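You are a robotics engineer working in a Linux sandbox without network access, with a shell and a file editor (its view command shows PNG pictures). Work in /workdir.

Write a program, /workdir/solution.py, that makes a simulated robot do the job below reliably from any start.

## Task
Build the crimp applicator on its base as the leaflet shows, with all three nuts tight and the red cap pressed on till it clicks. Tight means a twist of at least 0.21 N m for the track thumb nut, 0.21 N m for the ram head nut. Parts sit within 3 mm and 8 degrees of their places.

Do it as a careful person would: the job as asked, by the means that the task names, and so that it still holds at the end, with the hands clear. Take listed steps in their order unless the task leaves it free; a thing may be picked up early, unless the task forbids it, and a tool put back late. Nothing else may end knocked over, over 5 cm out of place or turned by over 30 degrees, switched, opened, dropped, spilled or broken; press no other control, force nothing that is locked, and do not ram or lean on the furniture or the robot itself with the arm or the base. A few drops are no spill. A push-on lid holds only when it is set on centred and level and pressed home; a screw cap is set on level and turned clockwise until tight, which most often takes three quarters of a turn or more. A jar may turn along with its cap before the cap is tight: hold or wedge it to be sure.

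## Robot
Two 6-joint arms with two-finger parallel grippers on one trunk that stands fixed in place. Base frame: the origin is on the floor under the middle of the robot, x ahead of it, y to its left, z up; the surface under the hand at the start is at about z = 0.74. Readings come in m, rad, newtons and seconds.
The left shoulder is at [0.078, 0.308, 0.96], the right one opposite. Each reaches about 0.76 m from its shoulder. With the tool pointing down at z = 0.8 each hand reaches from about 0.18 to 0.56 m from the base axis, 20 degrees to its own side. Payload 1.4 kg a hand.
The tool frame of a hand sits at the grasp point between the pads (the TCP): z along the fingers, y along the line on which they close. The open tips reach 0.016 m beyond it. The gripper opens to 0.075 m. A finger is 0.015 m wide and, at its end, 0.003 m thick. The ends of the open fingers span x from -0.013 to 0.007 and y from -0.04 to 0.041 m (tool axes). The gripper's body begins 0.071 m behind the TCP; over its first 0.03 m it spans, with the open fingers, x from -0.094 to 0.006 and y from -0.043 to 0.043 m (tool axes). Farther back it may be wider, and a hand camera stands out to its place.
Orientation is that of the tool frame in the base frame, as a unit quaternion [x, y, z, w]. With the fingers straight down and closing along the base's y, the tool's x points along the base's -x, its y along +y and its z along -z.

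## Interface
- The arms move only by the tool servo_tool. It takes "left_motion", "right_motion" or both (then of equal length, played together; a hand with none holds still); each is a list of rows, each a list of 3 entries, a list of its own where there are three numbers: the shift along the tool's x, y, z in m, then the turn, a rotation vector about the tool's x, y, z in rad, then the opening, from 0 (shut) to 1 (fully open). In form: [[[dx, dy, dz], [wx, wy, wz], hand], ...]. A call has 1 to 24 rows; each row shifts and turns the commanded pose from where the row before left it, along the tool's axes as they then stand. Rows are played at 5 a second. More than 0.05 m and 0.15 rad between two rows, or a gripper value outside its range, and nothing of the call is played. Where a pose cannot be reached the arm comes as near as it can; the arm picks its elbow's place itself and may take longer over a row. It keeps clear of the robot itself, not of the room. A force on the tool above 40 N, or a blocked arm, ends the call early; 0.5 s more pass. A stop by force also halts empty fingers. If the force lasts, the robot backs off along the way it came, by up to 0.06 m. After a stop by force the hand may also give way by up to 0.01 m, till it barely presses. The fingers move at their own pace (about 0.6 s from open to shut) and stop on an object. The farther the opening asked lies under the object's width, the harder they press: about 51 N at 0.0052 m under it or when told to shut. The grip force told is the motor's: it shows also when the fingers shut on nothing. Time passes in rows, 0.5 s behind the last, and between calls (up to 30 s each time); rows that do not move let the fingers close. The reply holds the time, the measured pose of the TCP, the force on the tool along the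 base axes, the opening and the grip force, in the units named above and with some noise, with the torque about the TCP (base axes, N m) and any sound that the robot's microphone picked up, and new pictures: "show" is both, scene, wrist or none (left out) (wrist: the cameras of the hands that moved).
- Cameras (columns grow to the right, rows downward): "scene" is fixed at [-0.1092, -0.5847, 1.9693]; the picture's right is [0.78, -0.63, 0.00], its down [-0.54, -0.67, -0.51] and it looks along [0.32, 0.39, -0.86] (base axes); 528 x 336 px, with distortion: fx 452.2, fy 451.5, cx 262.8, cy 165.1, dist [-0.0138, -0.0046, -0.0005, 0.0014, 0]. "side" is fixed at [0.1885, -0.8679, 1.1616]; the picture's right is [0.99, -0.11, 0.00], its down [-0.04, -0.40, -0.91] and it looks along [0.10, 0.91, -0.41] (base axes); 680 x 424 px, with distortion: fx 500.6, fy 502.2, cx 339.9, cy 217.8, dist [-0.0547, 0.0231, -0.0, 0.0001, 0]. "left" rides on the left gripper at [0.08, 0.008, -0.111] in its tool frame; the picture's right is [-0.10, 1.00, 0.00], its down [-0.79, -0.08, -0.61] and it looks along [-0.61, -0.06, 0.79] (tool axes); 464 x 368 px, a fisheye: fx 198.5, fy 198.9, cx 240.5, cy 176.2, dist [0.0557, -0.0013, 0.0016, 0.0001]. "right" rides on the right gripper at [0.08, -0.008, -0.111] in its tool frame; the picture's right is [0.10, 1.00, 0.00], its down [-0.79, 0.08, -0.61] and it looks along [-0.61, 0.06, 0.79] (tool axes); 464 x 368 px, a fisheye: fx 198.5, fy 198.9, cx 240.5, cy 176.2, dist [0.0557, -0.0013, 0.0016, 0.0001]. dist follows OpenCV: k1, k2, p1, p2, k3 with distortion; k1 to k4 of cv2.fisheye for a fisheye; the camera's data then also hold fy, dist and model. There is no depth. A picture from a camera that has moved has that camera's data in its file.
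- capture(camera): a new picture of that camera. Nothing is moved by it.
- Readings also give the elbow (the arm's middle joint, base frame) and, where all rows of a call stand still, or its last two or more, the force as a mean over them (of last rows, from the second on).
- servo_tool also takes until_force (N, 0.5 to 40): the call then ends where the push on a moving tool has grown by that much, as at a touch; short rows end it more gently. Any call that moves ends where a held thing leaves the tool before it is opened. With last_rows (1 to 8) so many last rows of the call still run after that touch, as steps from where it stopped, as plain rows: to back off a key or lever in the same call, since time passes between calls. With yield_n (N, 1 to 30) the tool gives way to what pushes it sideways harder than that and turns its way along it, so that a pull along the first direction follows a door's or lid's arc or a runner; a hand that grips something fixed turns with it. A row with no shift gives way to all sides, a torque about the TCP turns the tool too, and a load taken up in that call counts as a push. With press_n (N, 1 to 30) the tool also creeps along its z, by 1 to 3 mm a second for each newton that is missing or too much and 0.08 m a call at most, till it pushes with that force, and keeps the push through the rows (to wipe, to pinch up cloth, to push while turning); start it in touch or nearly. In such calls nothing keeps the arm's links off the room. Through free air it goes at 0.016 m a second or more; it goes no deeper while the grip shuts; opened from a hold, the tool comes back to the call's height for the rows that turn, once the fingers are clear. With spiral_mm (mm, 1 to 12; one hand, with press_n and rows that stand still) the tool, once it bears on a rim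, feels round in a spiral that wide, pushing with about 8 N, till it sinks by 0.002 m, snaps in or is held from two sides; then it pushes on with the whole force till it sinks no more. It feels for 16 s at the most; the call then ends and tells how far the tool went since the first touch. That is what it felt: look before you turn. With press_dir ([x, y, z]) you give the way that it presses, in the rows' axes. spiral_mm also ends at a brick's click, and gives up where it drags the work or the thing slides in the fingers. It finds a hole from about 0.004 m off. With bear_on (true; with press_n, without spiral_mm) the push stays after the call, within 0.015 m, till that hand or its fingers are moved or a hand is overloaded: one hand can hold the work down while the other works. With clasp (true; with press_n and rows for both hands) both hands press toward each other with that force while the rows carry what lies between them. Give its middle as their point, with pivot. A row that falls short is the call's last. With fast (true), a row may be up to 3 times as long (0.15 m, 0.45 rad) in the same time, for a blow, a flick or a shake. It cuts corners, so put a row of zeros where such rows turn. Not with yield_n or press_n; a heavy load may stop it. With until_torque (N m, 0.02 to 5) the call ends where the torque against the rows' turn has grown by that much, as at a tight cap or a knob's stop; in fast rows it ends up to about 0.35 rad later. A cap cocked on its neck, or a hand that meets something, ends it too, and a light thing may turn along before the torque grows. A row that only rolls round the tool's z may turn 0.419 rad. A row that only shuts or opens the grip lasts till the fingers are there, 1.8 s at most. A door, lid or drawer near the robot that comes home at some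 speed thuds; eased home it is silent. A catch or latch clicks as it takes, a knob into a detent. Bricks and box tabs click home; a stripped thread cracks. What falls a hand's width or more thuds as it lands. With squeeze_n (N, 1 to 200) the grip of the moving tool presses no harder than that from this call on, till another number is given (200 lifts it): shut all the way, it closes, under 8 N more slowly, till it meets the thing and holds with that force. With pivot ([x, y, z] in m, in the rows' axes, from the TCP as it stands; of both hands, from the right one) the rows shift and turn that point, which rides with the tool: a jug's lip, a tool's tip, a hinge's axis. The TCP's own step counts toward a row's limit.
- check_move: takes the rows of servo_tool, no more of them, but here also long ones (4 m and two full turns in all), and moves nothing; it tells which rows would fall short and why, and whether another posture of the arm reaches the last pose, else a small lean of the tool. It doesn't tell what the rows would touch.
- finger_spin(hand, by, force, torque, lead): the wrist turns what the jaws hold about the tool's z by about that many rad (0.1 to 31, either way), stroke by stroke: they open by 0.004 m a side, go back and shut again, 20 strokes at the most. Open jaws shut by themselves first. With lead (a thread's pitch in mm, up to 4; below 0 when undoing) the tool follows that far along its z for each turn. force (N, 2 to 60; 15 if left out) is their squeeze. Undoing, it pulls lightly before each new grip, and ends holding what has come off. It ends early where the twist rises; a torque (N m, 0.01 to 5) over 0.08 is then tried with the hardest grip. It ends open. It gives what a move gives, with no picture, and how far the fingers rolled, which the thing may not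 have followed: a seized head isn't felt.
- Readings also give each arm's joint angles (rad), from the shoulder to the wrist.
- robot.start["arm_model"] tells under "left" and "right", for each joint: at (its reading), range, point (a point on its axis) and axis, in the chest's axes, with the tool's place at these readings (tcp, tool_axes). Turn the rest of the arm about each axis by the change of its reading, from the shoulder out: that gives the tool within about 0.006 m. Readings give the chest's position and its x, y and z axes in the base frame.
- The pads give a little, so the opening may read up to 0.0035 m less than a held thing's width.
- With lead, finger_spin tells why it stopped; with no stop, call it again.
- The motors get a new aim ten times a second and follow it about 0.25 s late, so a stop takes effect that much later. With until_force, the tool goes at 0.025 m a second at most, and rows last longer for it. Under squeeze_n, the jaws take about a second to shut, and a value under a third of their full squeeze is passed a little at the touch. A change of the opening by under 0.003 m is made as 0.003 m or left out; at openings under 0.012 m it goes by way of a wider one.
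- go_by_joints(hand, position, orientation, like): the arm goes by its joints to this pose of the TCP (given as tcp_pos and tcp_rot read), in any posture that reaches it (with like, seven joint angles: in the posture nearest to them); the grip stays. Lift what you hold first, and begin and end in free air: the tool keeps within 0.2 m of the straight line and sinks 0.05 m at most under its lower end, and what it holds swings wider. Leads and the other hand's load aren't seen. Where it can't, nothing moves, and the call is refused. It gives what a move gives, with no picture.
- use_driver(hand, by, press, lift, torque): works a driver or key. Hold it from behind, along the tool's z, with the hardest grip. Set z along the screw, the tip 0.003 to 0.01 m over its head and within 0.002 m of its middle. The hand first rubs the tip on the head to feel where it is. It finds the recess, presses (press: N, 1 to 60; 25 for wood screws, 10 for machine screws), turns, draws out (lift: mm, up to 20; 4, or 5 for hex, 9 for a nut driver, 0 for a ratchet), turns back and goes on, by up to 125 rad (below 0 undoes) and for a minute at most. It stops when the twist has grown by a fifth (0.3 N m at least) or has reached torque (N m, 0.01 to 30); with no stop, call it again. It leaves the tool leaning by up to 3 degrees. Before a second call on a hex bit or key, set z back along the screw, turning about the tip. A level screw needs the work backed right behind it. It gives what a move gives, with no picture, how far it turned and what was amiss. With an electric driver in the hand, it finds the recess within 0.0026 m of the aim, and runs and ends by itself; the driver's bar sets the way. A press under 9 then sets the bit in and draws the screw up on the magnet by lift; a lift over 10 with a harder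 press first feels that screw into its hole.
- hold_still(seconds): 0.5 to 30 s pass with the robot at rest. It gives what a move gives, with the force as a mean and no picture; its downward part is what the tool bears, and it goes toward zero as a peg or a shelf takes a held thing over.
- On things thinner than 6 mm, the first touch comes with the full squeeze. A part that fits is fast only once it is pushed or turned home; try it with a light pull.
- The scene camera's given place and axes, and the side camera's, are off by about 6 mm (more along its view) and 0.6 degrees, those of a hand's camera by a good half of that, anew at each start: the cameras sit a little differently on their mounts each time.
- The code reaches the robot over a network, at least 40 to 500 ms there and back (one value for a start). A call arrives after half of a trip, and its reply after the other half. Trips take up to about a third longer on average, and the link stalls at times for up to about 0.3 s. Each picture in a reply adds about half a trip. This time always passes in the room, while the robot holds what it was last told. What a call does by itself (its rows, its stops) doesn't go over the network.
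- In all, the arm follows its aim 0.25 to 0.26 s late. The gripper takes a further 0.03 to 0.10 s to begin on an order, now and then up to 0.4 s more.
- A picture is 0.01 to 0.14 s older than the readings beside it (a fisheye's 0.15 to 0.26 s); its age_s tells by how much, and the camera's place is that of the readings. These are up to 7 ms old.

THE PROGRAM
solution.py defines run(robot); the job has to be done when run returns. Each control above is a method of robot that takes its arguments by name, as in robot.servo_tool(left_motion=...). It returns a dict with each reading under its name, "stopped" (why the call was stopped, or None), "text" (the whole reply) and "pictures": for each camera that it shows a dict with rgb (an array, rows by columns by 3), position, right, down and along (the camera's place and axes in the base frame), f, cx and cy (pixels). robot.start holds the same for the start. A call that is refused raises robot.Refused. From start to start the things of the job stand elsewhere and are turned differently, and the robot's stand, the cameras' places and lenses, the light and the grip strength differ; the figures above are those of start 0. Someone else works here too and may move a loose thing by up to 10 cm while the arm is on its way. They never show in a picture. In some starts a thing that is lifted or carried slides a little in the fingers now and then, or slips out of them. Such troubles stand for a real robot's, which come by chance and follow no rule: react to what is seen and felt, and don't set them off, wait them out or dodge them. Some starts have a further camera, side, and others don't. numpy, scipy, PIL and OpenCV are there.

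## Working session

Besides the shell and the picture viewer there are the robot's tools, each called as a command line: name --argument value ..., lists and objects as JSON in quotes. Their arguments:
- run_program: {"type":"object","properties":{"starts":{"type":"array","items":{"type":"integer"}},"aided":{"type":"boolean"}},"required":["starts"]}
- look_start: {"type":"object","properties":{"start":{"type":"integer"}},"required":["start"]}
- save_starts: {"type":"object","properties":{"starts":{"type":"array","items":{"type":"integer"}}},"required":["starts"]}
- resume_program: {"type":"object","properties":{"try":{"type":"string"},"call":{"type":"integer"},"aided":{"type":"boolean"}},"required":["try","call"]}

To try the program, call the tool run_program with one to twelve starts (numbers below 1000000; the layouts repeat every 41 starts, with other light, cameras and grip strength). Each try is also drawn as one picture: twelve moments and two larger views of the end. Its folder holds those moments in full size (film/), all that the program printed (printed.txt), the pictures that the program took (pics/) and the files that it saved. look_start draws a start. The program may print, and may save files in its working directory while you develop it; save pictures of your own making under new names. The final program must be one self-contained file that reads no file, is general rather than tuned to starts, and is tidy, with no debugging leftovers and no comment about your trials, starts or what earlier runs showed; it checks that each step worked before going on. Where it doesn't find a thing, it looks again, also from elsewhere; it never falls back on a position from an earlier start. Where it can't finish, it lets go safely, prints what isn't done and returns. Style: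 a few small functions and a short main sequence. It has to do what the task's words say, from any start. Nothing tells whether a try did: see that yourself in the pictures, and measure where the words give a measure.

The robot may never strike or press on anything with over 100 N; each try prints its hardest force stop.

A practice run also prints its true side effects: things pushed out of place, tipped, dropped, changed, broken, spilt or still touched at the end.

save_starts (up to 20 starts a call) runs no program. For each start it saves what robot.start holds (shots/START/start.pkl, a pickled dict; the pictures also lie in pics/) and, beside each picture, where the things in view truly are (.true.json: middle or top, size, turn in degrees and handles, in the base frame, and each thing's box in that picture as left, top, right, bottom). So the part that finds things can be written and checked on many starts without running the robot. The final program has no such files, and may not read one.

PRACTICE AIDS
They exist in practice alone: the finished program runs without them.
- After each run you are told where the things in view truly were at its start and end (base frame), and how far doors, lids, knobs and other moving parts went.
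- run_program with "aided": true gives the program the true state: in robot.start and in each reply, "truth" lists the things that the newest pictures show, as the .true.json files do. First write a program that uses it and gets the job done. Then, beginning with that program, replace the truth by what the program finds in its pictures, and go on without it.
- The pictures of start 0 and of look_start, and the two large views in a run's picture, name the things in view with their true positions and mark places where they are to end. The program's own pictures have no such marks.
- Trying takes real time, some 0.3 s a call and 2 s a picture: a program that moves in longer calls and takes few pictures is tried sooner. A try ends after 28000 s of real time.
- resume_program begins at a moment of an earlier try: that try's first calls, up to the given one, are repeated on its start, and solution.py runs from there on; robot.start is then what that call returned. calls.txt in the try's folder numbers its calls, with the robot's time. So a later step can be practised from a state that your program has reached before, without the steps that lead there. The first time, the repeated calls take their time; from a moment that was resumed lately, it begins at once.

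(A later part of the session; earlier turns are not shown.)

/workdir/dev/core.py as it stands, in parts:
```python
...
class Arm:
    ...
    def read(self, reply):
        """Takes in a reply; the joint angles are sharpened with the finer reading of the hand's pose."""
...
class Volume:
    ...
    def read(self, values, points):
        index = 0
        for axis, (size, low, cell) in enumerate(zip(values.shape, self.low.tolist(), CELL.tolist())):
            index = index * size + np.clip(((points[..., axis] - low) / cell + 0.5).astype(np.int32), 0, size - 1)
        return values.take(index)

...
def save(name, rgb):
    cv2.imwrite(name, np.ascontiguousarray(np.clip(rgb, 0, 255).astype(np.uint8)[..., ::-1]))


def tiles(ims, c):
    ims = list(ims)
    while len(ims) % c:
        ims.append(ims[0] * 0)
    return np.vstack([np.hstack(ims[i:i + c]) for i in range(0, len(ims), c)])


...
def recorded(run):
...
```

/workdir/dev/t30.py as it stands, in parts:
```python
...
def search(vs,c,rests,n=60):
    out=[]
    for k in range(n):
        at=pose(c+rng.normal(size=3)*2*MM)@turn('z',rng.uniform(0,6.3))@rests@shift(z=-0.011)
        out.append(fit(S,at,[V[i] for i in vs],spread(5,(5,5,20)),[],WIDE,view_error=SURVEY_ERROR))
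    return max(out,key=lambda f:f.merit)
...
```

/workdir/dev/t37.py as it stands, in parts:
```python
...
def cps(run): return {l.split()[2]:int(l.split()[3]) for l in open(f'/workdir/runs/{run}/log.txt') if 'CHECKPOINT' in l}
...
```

```bash
cd /workdir && awk '/STEP 14 /,/STEP 16 /' runs/065_start221/log.txt | cut -c1-200 | head -50; cd dev; cat > t80.py <<'EOF'
from t37 import *
run=sys.argv[1]; c=cps(run); a,b=sys.argv[2:4]
ds=[d for d in recorded(run) if c[a]<d['call']<=c[b]][-int(sys.argv[4]):]
print([(d['call'],d['side'],d['load'] and d['load'][0]) for d in ds])
save('/workdir/v/a.png',tiles([cv2.resize(d['picture']['rgb'][:260,80:400],None,fx=1.5,fy=1.5,interpolation=cv2.INTER_CUBIC) for d in ds],3))
EOF
OMP_NUM_THREADS=1 python t80.py 065_start221 13 15 9
```

```text
1018 STEP 14 wire crimper attempt 0
1028   choices 6 [(1.58, 0.52, 0.73, 'L', 0), (1.58, 0.52, 0.73, 'L', 0), (1.58, 0.52, 0.73, 'L', 0), (1.53, 0.52, 0.73, 'L', 0)]
1028   examined wire crimper 0.52 like 0.73 147 moved 1.6 True 
1029 plan wire crimper share 0.0 lean 0 2.3 [('right', 0, 1, 7.5, 0, [0.48, -0.13, 0.8], [0.0, 0.0, 1.0])]
1034   hover 0.73 like 0.81 54 [-0.51 -1.7  -0.35  0.03  0.02  0.04]
1035    reach [-0.67 -0.14  0.14 -0.34  0.06  0.05] [ 2.6 -0.3  0.2]
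1036   shut [-0.63 -0.1   0.75 -0.29  0.12  0.06] width 9.2 of 10.0
1037   held 0.58 like 0.69 38 [-0.3  -0.2  -0.14  0.17 -0.48 -0.19]
1039   lifted [ 0.27  0.8  56.56 -0.06 -0.09  0.06] [ 0.1  1.  -1. ] w 8.9
1046   base 0.44 317 [ 0.31  1.4   0.23  0.14 -0.08 -0.07]
1046   ram 0.45 141 [-0.02 -0.08  0.12  0.01  0.08  0.42]
1046   slid? 0.41/0.42 0.62/0.78 [-22.91   0.07   0.78  -0.02 -19.86  -0.28]
1046   held 0.62 like 0.78 18 [-22.91   0.07   0.78  -0.02 -19.86  -0.28]
1048   base 0.53 222 [ 0.43 -0.29  0.69 -0.05 -0.06 -0.17]
1048   ram 0.62 92 [ 0.01 -0.1   0.14  0.37  0.15 -0.03]
1048   held 0.61 like 0.78 18 [-0.16  0.26  0.02 -0.06 -0.13 -0.03]
1050   peck aim [0.01 0.04 0.08] got [-3.11 -3.56 -0.19] h -10.9 F [1.  0.4 2.4]
1056   lower [-4.88 10.31  0.64] h 2.6 F [-0.6  2.2  2.8]
1060   lower [-5.15 11.96  1.27] h -6.6 F [-0.9  3.7  2.8]
1063   base 0.49 192 [ 0.85 -0.62  0.26 -0.18 -0.1  -0.07]
1063   ram 0.57 72 [ 0.1  -0.05  0.21  0.11  0.43  2.05]
1063   seat 30 [ 0.2   0.03  0.09 -0.43  0.9   0.09] like 0.48 [0.53 0.45 0.44 0.43 0.43 0.43 0.44 0.44 0.44 0.44 0.42 0.41 0.42 0.4  0.41 0.39 0.39 0.36 0.39]
1063 CHECKPOINT 14 609
1063 STEP 15 insulation crimper attempt 0
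1071   choices 12 [(1.47, 0.51, 0.7, 'L', 0), (1.47, 0.51, 0.7, 'L', 0), (1.47, 0.51, 0.7, 'L', 0), (1.39, 0.51, 0.7, 'L', 0)]
1071   examined insulation crimper 0.51 like 0.70 145 moved 0.3 True 
1071 plan insulation crimper share 0.0 lean 0 2.6 [('right', 1, 1, -7.5, 0, [0.46, -0.13, 0.8], [0.0, 0.0, 1.0])]
1075   hover 0.48 like 0.60 71 [ 0.33  0.89  0.2  -0.02 -0.03 -0.8 ]
1076    reach [ 0.87 -0.59  0.84 -0.17  0.27  0.03] [-1.2  0.1  0.8]
1077   shut [ 0.86 -0.54  0.76 -0.15  0.27  0.02] width 25.2 of 26.0
1078   held 0.42 like 0.55 36 [ 0.25  0.05 -0.08  0.03  0.32 -0.13]
1080   lifted [ 0.44 -0.73 56.6   0.05 -0.04 -0.05] [-1.7  0.4 -1.3] w 25.2
1084   base 0.46 331 [ 0.42 -0.63  0.1  -0.07 -0.32 -0.05]
1084   ram 0.73 70 [ 0.21 -0.09  0.05  0.09  0.53  1.92]
1084   held 0.42 like 0.54 75 [ 0.98  0.21 -0.22 -0.22  0.68  0.26]
1087   base 0.44 378 [ 0.69 -1.3   0.04 -0.02 -0.33 -0.09]
1087   ram 0.64 92 [ 0.21 -0.1   0.08  0.16  0.58  1.76]
1087   held 0.47 like 0.58 75 [-1.49 -0.26  0.36  0.16 -1.39 -0.09]
1090   peck aim [-0.1   0.04 -0.04] got [ 0.1  -0.2   0.01] h -11.9 F [0.3 0.  0.5]
1095   lower [ 0.26 -0.18 -0.05] h -0.1 F [-0.1  0.1  3.7]
1098   base 0.41 390 [ 0.62  0.11  0.65 -0.07 -0.44  0.03]
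1098   ram 0.55 117 [ 0.13 -0.04  0.18  0.11  0.26  1.56]
1099   seat 90 [ 0.14 -0.14  0.87  0.17 -0.3   0.23] like 0.55 [0.43 0.4  0.37 0.36 0.32 0.35 0.34 0.35 0.34 0.35 0.31 0.35 0.36 0.33 0.35 0.29 0.29 0.32 0.3 ]
1099 CHECKPOINT 15 634
1099 STEP 16 wire dial attempt 0
[(601, 'right', 'wire crimper'), (609, 'right', None), (612, 'right', None), (615, 'right', None), (618, 'right', None), (622, 'right', 'insulation crimper'), (626, 'right', 'insulation crimper'), (628, 'right', 'insulation crimper'), (634, 'right', None)]
```

View /workdir/v/a.png

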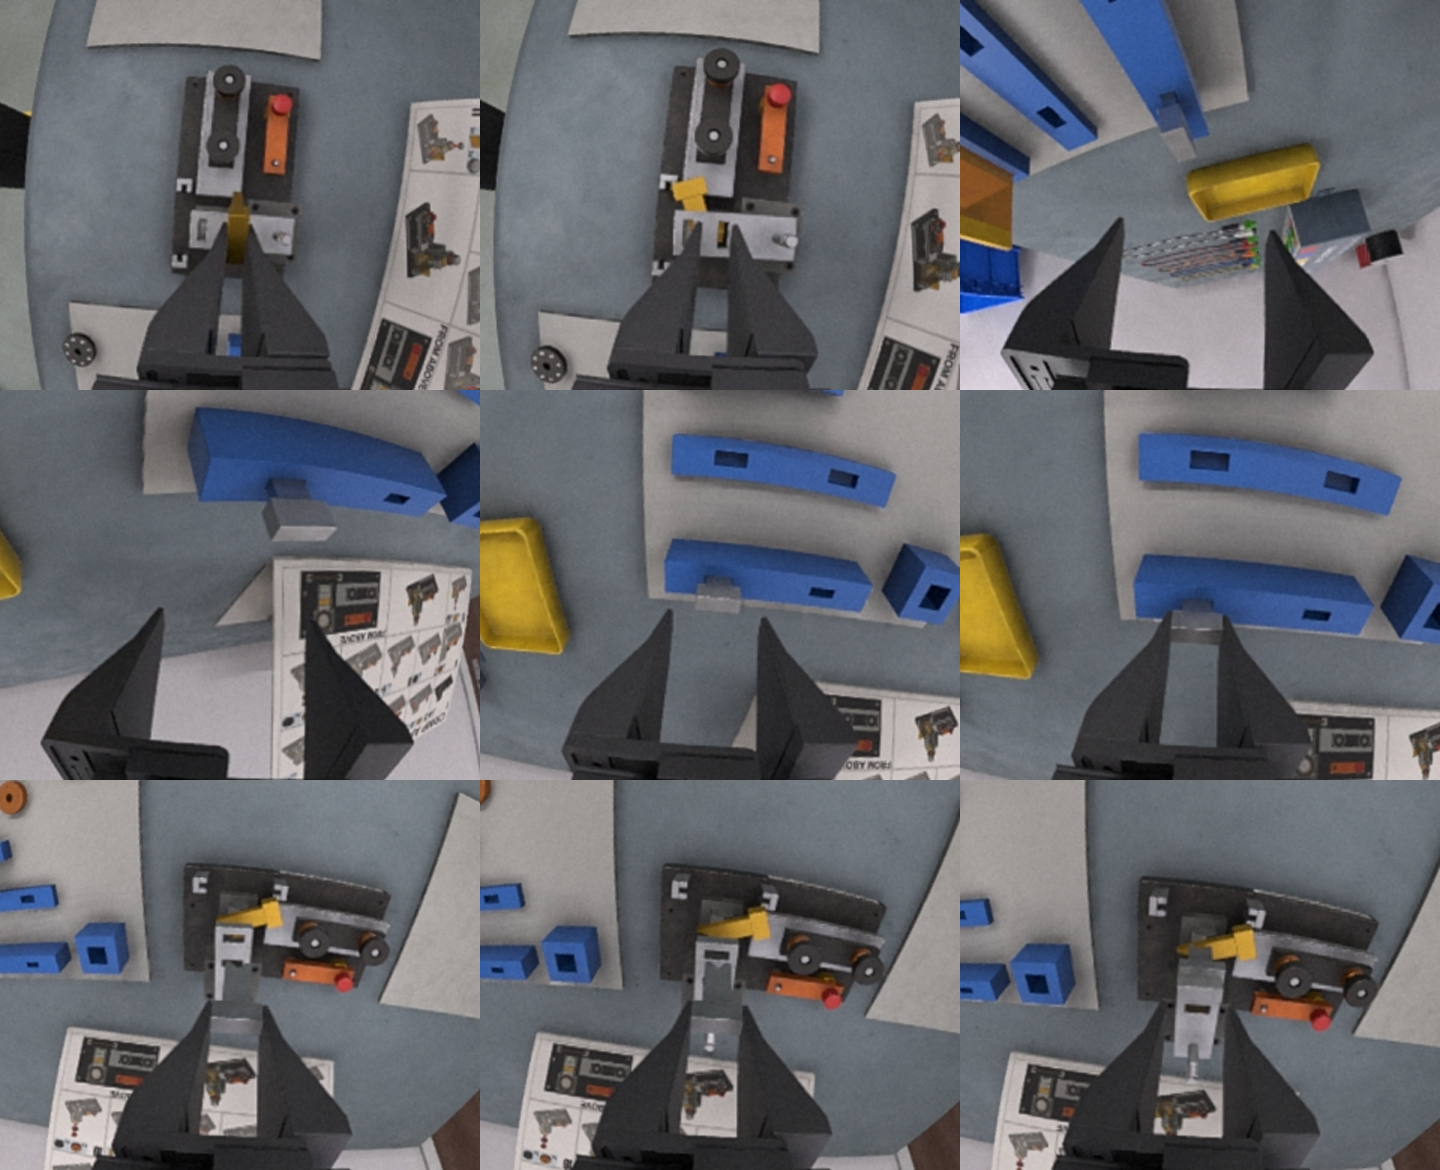

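```bash
cd /workdir && sed -n '/^TOUCH\|^[A-Z_, ]* = /p' src/m_mounting.py; sed -n '/    def height/,/^    def run/p' src/m_mounting.py
```

```text
CATCH, SCATTER = 1.1 * MM, 0.8 * MM
LEANING_DEPTH = 6.9  # a leaning lever this far down has caught both its pins, and settles when let go of
RAM_SAG = shift(TOWER[0] * MM, 0, 55 * MM) @ turn("y", -0.9 * DEG) @ shift(-TOWER[0] * MM, 0, -55 * MM)
WIND_UP = FRICTION * np.array([-2.5, -2.5, -0.5, 1, 1, 0])[:, None]
    def height(self):
        return self.pose[2, 3] / MM + self.step.place[2]

    @property
    def offset(self):
        return np.r_[self.pose[:2, 3], heading(self.pose)]

    def measure(self):
        """Finds the base and the held part in one picture, so that the arm's own errors drop out."""
        arm, view = self.arm, self.arm.look()
        self.base = stud_base(self.bench, self.step, view)
        others = [(shape, self.base @ inverse(self.bench.base) @ at) for shape, at in self.bench.applicator()]
        fit_held(arm, view, others)
        show(view, self.part.shape, arm.hand @ self.part.in_hand, [(BASE, self.base)])
        held_truth(arm, self.base)

    def peck(self, offset, force=4.0):
        """Brings every joint to its angle from the same side, then lowers the part by the shoulder alone."""
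        arm, goal = self.arm, self.hand_for(self.step.entry, offset)
        joints = arm.reach(goal)
        joints = arm.reach(goal @ inverse(arm.hand_at(joints, 1.0)) @ arm.hand_at(joints))
        aim = arm.aim_for(joints)
        lower = aim + SHOULDER * (FRICTION[1] + np.array([-0.5, 0, 0.4])[:, None] * DEG)
        press = lower[-1] + arm.strain(joints, -force * UP)
        if not arm.send([*(aim - 0.7 * DEG * SHOULDER + WIND_UP), *lower, press], rest=1):
            raise Trouble("the part met something hard")
        arm.pass_through(joints - DEG)
        arm.read(arm.reply)

    @property
    def leans(self):
        return self.spin[2, 2] ** 2 < 0.995

    @property
    def depth(self):
        return self.step.entry - self.height

    @property
    def is_home(self):
        return self.height < self.step.place[2] + 2.5

    def seen_depth(self):
        """How far the part is in by the camera, which the arm's give does not deceive."""
        base = self.base
        with contextlib.suppress(Surprise):
            self.measure()
        depth, self.base = self.depth, base
        note("  depth by camera %.1f" % depth)
        return depth

    def is_in(self):
        """Whether the part has found its hole. A nut sinks only as far as the thread's beginning."""
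        if self.part.kind not in NUTS:
            return self.depth >= 6.5 or (self.depth > 2 and self.seen_depth() > 2.8)
        dropped = len(self.landings) > 0 and self.depth > max(np.median(self.landings), -2.5) + 3.3
        return dropped or (self.depth > 2.4 and self.seen_depth() > 2.3)

    def enter(self):
        """Pecks where the hole is likeliest to be, given the pecks that failed, till the part sinks in."""
        span = 0 if self.part.kind.is_round else self.step.span * MM
        ray = self.base[:3, :3].T @ (self.arm.hand @ self.arm.mount)[:3, 2]
        rng = np.random.default_rng(0)
        errors = np.vstack([np.diag([0.6 * MM, 0.6 * MM, 0.6 * DEG * (span > 0)]), 1.3 * MM * ray * [1, 1, 0]])
        holes = rng.normal(size=(len(self.belief), 4)) @ errors * rng.choice([1, 1, 2.2], (len(self.belief), 1))

        def chance(aims, blur):
            apart = aims[..., None, :] - holes
            miss = np.hypot(np.abs(apart[..., 0]) + np.abs(apart[..., 2]) * span, apart[..., 1])
            return 0.9 / (1 + np.exp(np.minimum((miss - CATCH) / blur, 50)))

        self.belief, drift = np.sqrt(self.belief), np.zeros(3)
        for count in range(1, 9):
            aim = holes[(chance(holes, 0.6 * SCATTER) @ self.belief).argmax()]
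            self.peck(aim - drift)
            note("  peck aim", aim / (MM, MM, DEG), "got", self.offset / (MM, MM, DEG), "h %.1f" % (self.height - self.step.entry), "F", self.arm.force)
            if self.is_in() or self.height > self.step.entry + 6:
                return self.height < self.step.entry and norm(self.offset[:2]) < 7 * MM
            miss = self.offset - aim
            self.landings.append(self.depth)
            drift += miss * (0.8 if norm(miss[:2]) > 3 * MM else 1 / (count + 1))
            self.belief *= 1 - chance(self.offset, 0.25 * MM)
        return False

    def sink(self, height, offset, force=4.0, shake=0):
        goal = self.hand_for(max(height, self.step.place[2]), offset)
        path = self.arm.straight(self.hand_for(self.height, offset), goal, 3 * MM)
        if not shake:
            self.arm.follow(path, free=False, rest=0)
        self.arm.bear(path[-1], -force * UP, shake)
        note("  lower", self.offset / (MM, MM, DEG), "h %.1f" % (self.height - self.step.place[2]), "F", self.arm.force)

    def lower(self):
        """Takes the part down its pins or slot, shaking it past what it catches on. Tells if it got well in."""
        entry, seat, offset = self.step.entry, self.step.place[2], self.offset
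        for shake in (0, 1):
            if self.depth < 9:
                self.sink(entry - 12, offset, shake=shake)
        if self.depth < 9 and self.seen_depth() < 5.5:
            return False
        if not self.is_home:
            self.sink(seat, offset)
        for shake, share in ((1, 0), (2, -0.5)):
            if not self.is_home:
                height = self.height
                self.arm.glide(self.hand_for(min(height + 4, entry - 6), share * offset), free=False, rest=0)
                self.sink(height - 6 * shake, share * offset, 4.0 + 2 * shake, shake)
                if not self.is_home and self.height < height - 4:
                    self.sink(seat, share * offset)
        return True

    def press_home(self):
        """Pushes ever harder till the part is heard to snap on."""
        for force in (5, 8, 11, 15, 19, 24):
            if "snap" not in self.arm.heard:
                self.arm.bear(self.arm.reach(self.hand_for(self.step.place[2], self.offset)), -force * UP)
                note("  press", force, self.offset / (MM, MM, DEG), "h %.1f" % (self.height - self.step.place[2]), "F", self.arm.force)
        if "snap" not in self.arm.heard:
            raise Trouble(f"the {self.part.kind.name} does not click")

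    def come_over(self):
        """Brings the part over its place, by way of a look from above all that stands on the base."""
        arm, hover = self.arm, self.step.entry + HOVER
        rise = max(carry(at, shape.vertices)[:, 2].max() for shape, at in self.bench.applicator()) - TABLE_Z - hover * MM
        self.bench.call_on(arm)
        if rise > 0:
            arm.travel(arm.exits(arm.reach(self.hand_for(hover)))[int(rise > 0.02)], self.bench.obstacles(arm))
            self.measure()
        arm.travel(arm.joints_for(self.hand_for(hover)), self.bench.obstacles(arm))

    def go_up(self):
        with contextlib.suppress(Trouble):
            self.arm.glide(raised(self.arm.hand, (self.step.entry + HOVER - self.height) * MM), pace=5 * MM, free=False)

    def go_in(self, last_try):
        """Puts the part in from over its place. Tells whether it can be let go of."""
        self.part.tries += 1
        self.measure()
        if not self.enter():
            return False
        if self.part.kind is CAP:
            self.press_home()
        if self.part.kind in (CAP, *NUTS):
            return True
        if not self.lower():
            return False
        enough = LEANING_DEPTH if self.leans else self.step.entry - self.step.place[2] - 3
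        return self.is_home or self.seen_depth() > (min(8.5, enough) if last_try else enough)

    def run(self):
```

```bash
cd /workdir/dev && cat > t86.py <<'EOF'
"""From the logs: adopted slides, where the last lowering ended, and the seat checks."""
import glob,re,collections,numpy as np
vec=lambda s:np.array(s.split(),float)
low=collections.defaultdict(list); seats=collections.defaultdict(list); slides=[]
for p in sorted(glob.glob('/workdir/runs/0[56]*_start*/log.txt')):
    run=p.split('/')[3]; L=open(p).read().split('\n'); name=None
    for i,l in enumerate(L):
        if m:=re.search(r'STEP \d+ (.*) attempt',l): name=m[1]; last=None; seat=None
        if 'slid?' in l and l[l.index('['):]==L[i+1][L[i+1].find('['):]:
            g=vec(l[l.index('[')+1:-1]); n=int(L[i+1].split()[5])
            if abs(g[4])>8: slides.append((n,run,name,l.split()[2:4],g[[0,2,4]].round()))
        if m:=re.search(r'lower \[(.*?)\] h (\S+)',l): last=(*vec(m[1]),float(m[2]))
        if m:=re.search(r'seat (\d+) \[.*?\] like (\S+) \[(.*?)\]',l): seat=(int(m[1]),float(m[2]),vec(m[3])[0])
        if 'CHECKPOINT' in l and name:
            if last: low[name].append(last)
            if seat: seats[name].append(seat)
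for n in low:
    a=np.array(low[n]); s=np.array(seats[n]); r=np.sort(np.hypot(a[:,0],a[:,1]))
    print('%-19s'%n,len(a),'aside',r[[len(r)//2,-3,-2,-1]].round(1),'h',np.sort(a[:,3])[[0,1,2]],'count',np.sort(s[:,0])[[0,3,len(s)//2]],'like',np.sort(s[:,1])[[0,3,len(s)//2]])
for s in sorted(slides,key=lambda s:s[0])[:12]: print(*s)
print(len(slides))
EOF
python t86.py
```

```text
pivot bush          62 aside [1.5 2.3 2.4 2.4] h [-2.9 -2.6 -2.5] count [56. 68. 79.] like [0.49 0.66 0.76]
wire anvil          32 aside [1.5 2.8 2.9 3.3] h [-1.3 -1.1 -0.9] count [35. 35. 51.] like [0.49 0.52 0.61]
feed lever          57 aside [1.4 3.4 3.6 3.7] h [-3.2 -2.9 -2.5] count [49. 74. 97.] like [0.69 0.73 0.81]
track spacer        127 aside [1.4 3.2 4.3 4.7] h [-2.8 -2.5 -2.5] count [48. 50. 68.] like [0.5  0.53 0.7 ]
feed track          61 aside [2.4 3.6 3.8 4.1] h [-3.4 -3.1 -3. ] count [71. 77. 92.] like [0.53 0.66 0.82]
strip guide         59 aside [1.4 2.5 2.5 3.3] h [-2.7 -2.6 -2.2] count [52. 69. 75.] like [0.58 0.61 0.72]
drag washer         117 aside [1.3 3.  3.1 3.4] h [-2.7 -2.7 -2.5] count [59. 60. 66.] like [0.6  0.66 0.77]
ram                 56 aside [1.2 3.5 3.7 5.8] h [-1.8 -1.7 -1.7] count [118. 131. 167.] like [0.5  0.56 0.76]
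wire crimper        56 aside [ 1.5  3.2  3.3 13. ] h [-6.6 -2.5 -2.5] count [30. 60. 82.] like [0.48 0.58 0.71]
insulation crimper  56 aside [1.1 2.4 2.5 3.2] h [-2.3 -2.  -1.8] count [47. 51. 93.] like [0.37 0.51 0.68]
wire dial           57 aside [1.8 3.7 3.7 4.2] h [-2.  -1.8 -1.2] count [ 64.  85. 103.] like [0.43 0.55 0.74]
insulation anvil    7 aside [1.2 1.5 2.  3.5] h [-5.8 -2.7 -1.3] count [27. 39. 51.] like [0.35 0.45 0.59]
insulation dial     55 aside [1.4 2.7 2.9 3.9] h [-2.8 -2.1 -2. ] count [83. 84. 91.] like [0.49 0.62 0.8 ]
guard               53 aside [1.7 3.7 4.  4.3] h [-1.4 -1.4 -0.9] count [56. 62. 88.] like [0.53 0.68 0.83]
18 052_start45 wire anvil ['0.24/0.03', '0.54/0.51'] [ 2.  7. 11.]
18 061_start216 wire anvil ['0.24/0.71', '0.39/0.86'] [ 0. -1. 11.]
18 065_start221 wire crimper ['0.41/0.42', '0.62/0.78'] [-23.   1. -20.]
29 051_start80 wire anvil ['0.40/0.46', '0.48/0.86'] [  2.  -4. -21.]
29 058_start150 wire anvil ['0.28/0.56', '0.36/0.71'] [  3.  -4. -16.]
38 052_start78 wire anvil ['0.40/0.65', '0.59/0.77'] [ 1. -0. 11.]
47 051_start79 insulation anvil ['0.30/0.44', '0.38/0.57'] [-2. -4. -8.]
57 065_start223 thumb nut ['0.33/0.55', '0.49/0.64'] [ -6.   0. -11.]
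61 058_start158 thumb nut ['0.36/0.60', '0.50/0.77'] [-1.  8. 14.]
79 062_start218 feed track ['0.20/0.40', '0.32/0.62'] [-10.  -4.  -9.]
99 058_start160 thumb nut ['0.21/0.25', '0.48/0.58'] [ 5.  4. 14.]
182 058_start152 ram ['0.38/0.59', '0.53/0.79'] [ 9. -6.  9.]
12
```

```bash
cd /workdir && ls && wc -l src/*.py && cat src/m_mounting.py
```

```text
build.py
dev
final.py
final_v1.py
pics
runs
shots
solution.py
src
src_bak_049
src_bak_050
src_bak_054
src_bak_056
src_bak_060
start0
up.py
v
   266 src/a_geometry.py
   227 src/b_models.py
   101 src/c_hand.py
   203 src/d_vision.py
   284 src/e_arm.py
   194 src/f_calibrate.py
   112 src/g_bench.py
   249 src/h_finding.py
   244 src/i_planning.py
   261 src/j_looking.py
    75 src/k_dragging.py
   136 src/l_handling.py
   247 src/m_mounting.py
   104 src/n_screwing.py
    98 src/p_job.py
    14 src/z_run.py
  2815 total


# ---------------------------------------------------------------- setting a held part on its pins or in its slot

CATCH, SCATTER = 1.1 * MM, 0.8 * MM
LEANING_DEPTH = 6.9  # a leaning lever this far down has caught both its pins, and settles when let go of
RAM_SAG = shift(TOWER[0] * MM, 0, 55 * MM) @ turn("y", -0.9 * DEG) @ shift(-TOWER[0] * MM, 0, -55 * MM)
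WIND_UP = FRICTION * np.array([-2.5, -2.5, -0.5, 1, 1, 0])[:, None]


def stud_base(bench, step, view):
    """The base's pose as the view has it; for the parts that go on the ram, as the ram tells it, which has some play."""
    base = bench.see_base(view)
    if step.entry < RAM_TOP:
        return base
    others = [(shape, base @ inverse(bench.base) @ at) for shape, at in bench.applicator(RAM_STEP)]
    base = base @ RAM_SAG
    found = fit(RAM.shape, base @ RAM_STEP.seat, [view], spread((0.4, 0.4, 0.3), (0.5, 0.5, 1.3)), others)
    note("  ram", round(found.support, 2), found.count, mmdeg(gap(found.at, base @ RAM_STEP.seat)))
    return found.at @ inverse(RAM_STEP.seat) if found.support > 0.3 else base


class Mounting:
    """A held part on its way into its place. Heights are those of its underside over the table, in mm."""

    def __init__(self, bench, arm, step, spin):
        self.bench, self.arm, self.step, self.spin, self.part = bench, arm, step, spin, arm.load
        self.base, self.belief, self.landings = bench.base, np.ones(700), []

    def hand_for(self, height, offset=(0, 0, 0)):
        over = shift(offset[0], offset[1], (height - self.step.place[2]) * MM) @ self.step.seat @ turn("z", offset[2])
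        return self.base @ over @ self.spin @ inverse(self.part.in_hand)

    @property
    def pose(self):
        return inverse(self.base @ self.step.seat) @ self.arm.hand @ self.part.in_hand @ inverse(self.spin)

    @property
    def height(self):
        return self.pose[2, 3] / MM + self.step.place[2]

    @property
    def offset(self):
        return np.r_[self.pose[:2, 3], heading(self.pose)]

    def measure(self):
        """Finds the base and the held part in one picture, so that the arm's own errors drop out."""
        arm, view = self.arm, self.arm.look()
        self.base = stud_base(self.bench, self.step, view)
        others = [(shape, self.base @ inverse(self.bench.base) @ at) for shape, at in self.bench.applicator()]
        fit_held(arm, view, others)
        show(view, self.part.shape, arm.hand @ self.part.in_hand, [(BASE, self.base)])
        held_truth(arm, self.base)

    def peck(self, offset, force=4.0):
        """Brings every joint to its angle from the same side, then lowers the part by the shoulder alone."""
        arm, goal = self.arm, self.hand_for(self.step.entry, offset)
        joints = arm.reach(goal)
        joints = arm.reach(goal @ inverse(arm.hand_at(joints, 1.0)) @ arm.hand_at(joints))
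        aim = arm.aim_for(joints)
        lower = aim + SHOULDER * (FRICTION[1] + np.array([-0.5, 0, 0.4])[:, None] * DEG)
        press = lower[-1] + arm.strain(joints, -force * UP)
        if not arm.send([*(aim - 0.7 * DEG * SHOULDER + WIND_UP), *lower, press], rest=1):
            raise Trouble("the part met something hard")
        arm.pass_through(joints - DEG)
        arm.read(arm.reply)

    @property
    def leans(self):
        return self.spin[2, 2] ** 2 < 0.995

    @property
    def depth(self):
        return self.step.entry - self.height

    @property
    def is_home(self):
        return self.height < self.step.place[2] + 2.5

    def seen_depth(self):
        """How far the part is in by the camera, which the arm's give does not deceive."""
        base = self.base
        with contextlib.suppress(Surprise):
            self.measure()
        depth, self.base = self.depth, base
        note("  depth by camera %.1f" % depth)
        return depth

    def is_in(self):
        """Whether the part has found its hole. A nut sinks only as far as the thread's beginning."""
        if self.part.kind not in NUTS:
            return self.depth >= 6.5 or (self.depth > 2 and self.seen_depth() > 2.8)
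        dropped = len(self.landings) > 0 and self.depth > max(np.median(self.landings), -2.5) + 3.3
        return dropped or (self.depth > 2.4 and self.seen_depth() > 2.3)

    def enter(self):
        """Pecks where the hole is likeliest to be, given the pecks that failed, till the part sinks in."""
        span = 0 if self.part.kind.is_round else self.step.span * MM
        ray = self.base[:3, :3].T @ (self.arm.hand @ self.arm.mount)[:3, 2]
        rng = np.random.default_rng(0)
        errors = np.vstack([np.diag([0.6 * MM, 0.6 * MM, 0.6 * DEG * (span > 0)]), 1.3 * MM * ray * [1, 1, 0]])
        holes = rng.normal(size=(len(self.belief), 4)) @ errors * rng.choice([1, 1, 2.2], (len(self.belief), 1))

        def chance(aims, blur):
            apart = aims[..., None, :] - holes
            miss = np.hypot(np.abs(apart[..., 0]) + np.abs(apart[..., 2]) * span, apart[..., 1])
            return 0.9 / (1 + np.exp(np.minimum((miss - CATCH) / blur, 50)))

        self.belief, drift = np.sqrt(self.belief), np.zeros(3)
        for count in range(1, 9):
            aim = holes[(chance(holes, 0.6 * SCATTER) @ self.belief).argmax()]
            self.peck(aim - drift)
            note("  peck aim", aim / (MM, MM, DEG), "got", self.offset / (MM, MM, DEG), "h %.1f" % (self.height - self.step.entry), "F", self.arm.force)
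            if self.is_in() or self.height > self.step.entry + 6:
                return self.height < self.step.entry and norm(self.offset[:2]) < 7 * MM
            miss = self.offset - aim
            self.landings.append(self.depth)
            drift += miss * (0.8 if norm(miss[:2]) > 3 * MM else 1 / (count + 1))
            self.belief *= 1 - chance(self.offset, 0.25 * MM)
        return False

    def sink(self, height, offset, force=4.0, shake=0):
        goal = self.hand_for(max(height, self.step.place[2]), offset)
        path = self.arm.straight(self.hand_for(self.height, offset), goal, 3 * MM)
        if not shake:
            self.arm.follow(path, free=False, rest=0)
        self.arm.bear(path[-1], -force * UP, shake)
        note("  lower", self.offset / (MM, MM, DEG), "h %.1f" % (self.height - self.step.place[2]), "F", self.arm.force)

    def lower(self):
        """Takes the part down its pins or slot, shaking it past what it catches on. Tells if it got well in."""
        entry, seat, offset = self.step.entry, self.step.place[2], self.offset
        for shake in (0, 1):
            if self.depth < 9:
                self.sink(entry - 12, offset, shake=shake)
        if self.depth < 9 and self.seen_depth() < 5.5:
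            return False
        if not self.is_home:
            self.sink(seat, offset)
        for shake, share in ((1, 0), (2, -0.5)):
            if not self.is_home:
                height = self.height
                self.arm.glide(self.hand_for(min(height + 4, entry - 6), share * offset), free=False, rest=0)
                self.sink(height - 6 * shake, share * offset, 4.0 + 2 * shake, shake)
                if not self.is_home and self.height < height - 4:
                    self.sink(seat, share * offset)
        return True

    def press_home(self):
        """Pushes ever harder till the part is heard to snap on."""
        for force in (5, 8, 11, 15, 19, 24):
            if "snap" not in self.arm.heard:
                self.arm.bear(self.arm.reach(self.hand_for(self.step.place[2], self.offset)), -force * UP)
                note("  press", force, self.offset / (MM, MM, DEG), "h %.1f" % (self.height - self.step.place[2]), "F", self.arm.force)
        if "snap" not in self.arm.heard:
            raise Trouble(f"the {self.part.kind.name} does not click")

    def come_over(self):
        """Brings the part over its place, by way of a look from above all that stands on the base."""
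        arm, hover = self.arm, self.step.entry + HOVER
        rise = max(carry(at, shape.vertices)[:, 2].max() for shape, at in self.bench.applicator()) - TABLE_Z - hover * MM
        self.bench.call_on(arm)
        if rise > 0:
            arm.travel(arm.exits(arm.reach(self.hand_for(hover)))[int(rise > 0.02)], self.bench.obstacles(arm))
            self.measure()
        arm.travel(arm.joints_for(self.hand_for(hover)), self.bench.obstacles(arm))

    def go_up(self):
        with contextlib.suppress(Trouble):
            self.arm.glide(raised(self.arm.hand, (self.step.entry + HOVER - self.height) * MM), pace=5 * MM, free=False)

    def go_in(self, last_try):
        """Puts the part in from over its place. Tells whether it can be let go of."""
        self.part.tries += 1
        self.measure()
        if not self.enter():
            return False
        if self.part.kind is CAP:
            self.press_home()
        if self.part.kind in (CAP, *NUTS):
            return True
        if not self.lower():
            return False
        enough = LEANING_DEPTH if self.leans else self.step.entry - self.step.place[2] - 3
        return self.is_home or self.seen_depth() > (min(8.5, enough) if last_try else enough)

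    def run(self):
        """Puts the part in and lets go of it. Tells whether it was felt to reach its seat."""
        self.arm.heard = ""
        self.come_over()
        try:
            for attempt in range(3):
                if attempt:
                    self.go_up()
                    self.arm.glide(self.hand_for(self.step.entry + HOVER), pace=5 * MM)
                if self.go_in(attempt == 2):
                    break
            else:
                raise Trouble(f"the {self.part.kind.name} does not go in")
        except Trouble:
            self.go_up()
            raise
        felt_home = self.is_home
        self.bench.seated.append(self.step)
        self.bench.turns = 0.0
        let_go(self.arm, LEAVING_SLACK)
        return felt_home


def seat_fits(bench, step, view, rise):
    """The part's fits in the view: so far over its seat, and at steps higher up on its pins or in its slot."""
    base = stud_base(bench, step, view)
    seat, doubt = raised(base @ step.seat, rise), spread((0.4, 0.4, 0.8), 1.5)
    others = [(shape, base @ inverse(bench.base) @ at) for shape, at in bench.applicator(step)]
    fits = [fit(step.kind.shape, raised(seat, height * MM), [view], doubt, others, (3, 2, 2, 1.5, 1.5))
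            for height in (0, *np.arange(5, step.entry - step.place[2] + 4, 2.5))]
    note("  seat", fits[0].count, mmdeg(gap(fits[0].at, seat)), "like %.2f" % fits[0].likeness, np.array([each.support for each in fits]))
    show(view, step.kind.shape, fits[0].at)
    return fits


def unseat(bench, step, at):
    bench.seated.remove(step)
    bench.loose.append(Part(step.kind, at, 0.3, level=False, fell=at))


def check_seat(bench, arm, step, felt_home, rise=0.0):
    """Makes sure by the camera that the part sits in its place; if it does not, it counts as loose again."""
    centre, views, fits = step.kind.centre(bench.base @ step.seat), [], []
    for number in range(4):
        views.append(look_at(arm, bench, centre, [view.eye for view in views], step) if number else arm.look())
        with contextlib.suppress(Surprise):
            row = seat_fits(bench, step, views[-1], rise)
            if is_end_for_end(step.kind, row[0].at, views[-1], bench.applicator(step)):
                unseat(bench, step, row[0].at @ HALVES[1])
                raise Trouble(f"the {step.kind.name} is on end for end")
            if row[0].count > 15:
                fits.append(row)
                low, *highs = np.mean([[each.support * (each.count > 15) for each in row] for row in fits], 0)
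                if low > (max(0.25, max(highs) - 0.08) if felt_home else max(0.3, *highs)) and row[0].likeness > 0.35:
                    return
    if not fits:
        raise Surprise("the base is not where it was")
    caught = max(highs) > max(low + (0.15 if felt_home else 0.05), 0.28)
    if caught or max(row[0].likeness for row in fits) < (0.25 if felt_home else 0.4):
        unseat(bench, step, fits[-1][1 + np.argmax(highs)].at)
        raise (Trouble if caught else Surprise)(f"the {step.kind.name} is not in its seat")
```

```bash
cd /workdir && cat src/l_handling.py
```

```text
# ---------------------------------------------------------------- taking parts and setting them down

STAND_OFF = 32 * MM
TOUCH = 9.0


def fit_held(arm, view, others, swing=1.0):
    """Measures where the held part is in the hand; it may have slid or swung between the pads."""
    part, pads, error = arm.load, arm.hand @ shift(z=FINGER_TIP - 4 * MM), close_error(arm.load.kind, 0.15)
    swing = max(swing, 1 if part.kind.size < 0.065 else 3)

    def fit_near(in_hand, millimetres, degrees, tries):
        at = arm.hand @ in_hand
        return best_fit(part.shape, at, [view], swayed(at, pads, spread(millimetres, degrees)), others, tries, error)

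    found = fit_near(part.as_taken, (1.5, 0.4, 0.7), (0.7, swing, 0.7), 3)
    if np.abs(gap(part.in_hand, part.as_taken) / spread(1, 2)).max() > 1:
        last = fit_near(part.in_hand, (1.5, 0.4, 0.7), (0.7, swing, 0.7), 3)
        found = last if last.merit > 1.05 * found.merit else found
    if found.support < 0.42 or part.tries > 1:
        search = ((7, 0.5, 7), (1, 5, 1.5), 40) if part.tries > 1 else ((4, 0.5, 3), (1, 7, 1.5), 16)
        slid = fit_near(part.in_hand, *search)
        note("  slid?", "%.2f/%.2f %.2f/%.2f" % (found.support, found.likeness, slid.support, slid.likeness), mmdeg(gap(inverse(arm.hand) @ slid.at, part.in_hand)))
        found = slid if slid.merit > max(1.2 * found.merit + 0.05, 0.9) else found
    note("  held", round(found.support, 2), "like %.2f" % found.likeness, found.count, mmdeg(gap(inverse(arm.hand) @ found.at, part.in_hand)))
    if found.merit > 0.65 and found.count > 15:
        part.in_hand = inverse(arm.hand) @ found.at


def stand_off(bench, arm, hand, width):
    """Brings the hand to where it can go straight on to the pose, and returns the camera's view from there."""
    bench.call_on(arm)
    joints = arm.joints_for(hand @ shift(z=-STAND_OFF))
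    joints = joints if arm.room(joints) > 0 else arm.exits(arm.reach(hand))[0]
    roomy = (wide for wide in (0.045, 0.032) if wide > width and arm.bulk(joints[None], bench.things(), wide)[0] > 7 * MM)
    arm.travel(joints, bench.obstacles(arm), next(roomy, width))
    return arm.look()


def pinch(arm, goal, width, slack):
    """From the stand-off: goes to the pose and shuts the fingers on something of that width."""
    try:
        arm.glide(goal @ shift(z=-0.022), grip=(width + slack) / OPENING, rest=1)
        for number in range(3):
            droop = arm.droop
            arm.glide(goal, pace=3.5 * MM, rest=1 + (number == 0))
            miss = gap(inverse(goal) @ arm.hand, np.eye(4))
            note("   reach", mmdeg(miss), arm.force)
            if arm.force[2] > TOUCH and arm.hand[2, 3] > goal[2, 3] + MM:
                arm.droop = droop
                arm.glide(raised(goal, arm.hand[2, 3] - goal[2, 3] + 1.5 * MM), free=False, rest=1)
                note("   touched", mmdeg(gap(inverse(goal) @ arm.hand, np.eye(4))), arm.force)
                break
            if norm(miss[:3] * [1, 0.6, 1]) < 1.7 * MM:
                break
        arm.open_to(0, rest=1)
        note("  shut", mmdeg(gap(inverse(goal) @ arm.hand, np.eye(4))), "width %.1f of %.1f" % (arm.width / MM, width / MM))
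        if not -3.5 * MM < arm.width - width < 2 * MM:
            raise Trouble("the fingers missed their hold")
    except Trouble:
        withdraw(arm, max(width + slack, arm.width + 4 * MM))
        raise


def take(bench, part, move, attempt):
    arm, lift = move.arm, bench.lift(part)
    view = stand_off(bench, arm, part.at @ move.hold, move.width + move.slack)
    if len(view.visible(part.shape, part.at, bench.things(part))[0]) > WELL_SEEN / 4:
        found = seen_again(bench, part, view)
        if found.merit < max(0.65 - 0.04 * attempt, 0.4):
            bench.misses += [] if part.sure else [(part.kind, part.centre)]
            raise Trouble(f"the {part.kind.name} is not under the hand")
        part.at = found.at
    goal = part.at @ move.hold
    pinch(arm, goal, move.width, move.slack)
    slip = gap(inverse(arm.hand) @ goal, np.eye(4)) * [1, 0, 1, 0, 1, 0]
    part.in_hand = part.as_taken = nudged(np.eye(4), slip) @ inverse(move.hold)
    bench.loose.remove(part)
    arm.load, part.fell, part.tries = part, None, 0
    view = arm.look()
    fit_held(arm, view, bench.things(), 1 if part.level else 4)
    show(view, part.shape, arm.hand @ part.in_hand)
    start = arm.hand
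    arm.glide(raised(start, lift + 6 * MM), pace=8 * MM, free=False, rest=1)
    note("  lifted", mmdeg(gap(arm.hand, start)), arm.force, "w %.1f" % (arm.width / MM))
    if is_end_for_end(part.kind, start @ part.in_hand, view, bench.things()):
        part.at, part.in_hand, part.as_taken = (at @ HALVES[1] for at in (part.at, part.in_hand, part.as_taken))
        raise Trouble(f"the {part.kind.name} is held end for end")


def withdraw(arm, width):
    """Opens the fingers to the width and draws them back."""
    for _ in range(3):
        if arm.width < min(width, OPENING) - 2.5 * MM:
            arm.open_to(width, rest=1)
    arm.load = None
    try:
        path = arm.straight(arm.hand, arm.hand @ shift(z=-STAND_OFF), 8 * MM)
    except Trouble:
        path = arm.between(arm.joints, arm.exits(arm.joints)[0], 8 * MM)
    arm.follow(path, width / OPENING, free=False, rest=0)


def let_go(arm, slack):
    """Eases off, opens the fingers by the slack and draws them back."""
    width = arm.width + 1 * MM + slack
    arm.send([arm.joints + arm.droop] * 2, [arm.grip, width / OPENING], rest=0)
    arm.read(arm.reply)
    withdraw(arm, width)


def set_down(bench, arm, at):
    part = arm.load
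    part.at = at
    arm.travel(arm.joints_for(raised(at, bench.lift(part)) @ inverse(part.in_hand)), bench.obstacles(arm))
    view = arm.look()
    fit_held(arm, view, [])
    show(view, part.shape, arm.hand @ part.in_hand)
    goal = at @ inverse(part.in_hand)
    arm.glide(goal, pace=4 * MM, free=False, rest=0)
    arm.bear(arm.reach(goal), -2.0 * UP)
    note("  set down", mmdeg(gap(arm.hand, goal)), arm.force)
    part.at = pose(gap(arm.hand, goal)[:3] * [1, 1, 0]) @ at
    bench.loose.append(part)
    let_go(arm, TAKING_SLACK)


def set_aside(bench, arm):
    """Puts the held part on a free spot, or else back where it was."""
    part = arm.load
    rests = part.kind.resting(np.zeros(3), np.array(part.kind.rests))
    poses = products(pose(free_spots(bench, part)), ROUND, rests, part.kind.alike[::2])
    best = handiest(bench, arm, poses, TAKING_SLACK, 30 * MM) if len(poses) else None
    set_down(bench, arm, part.at if best is None else poses[best])
```

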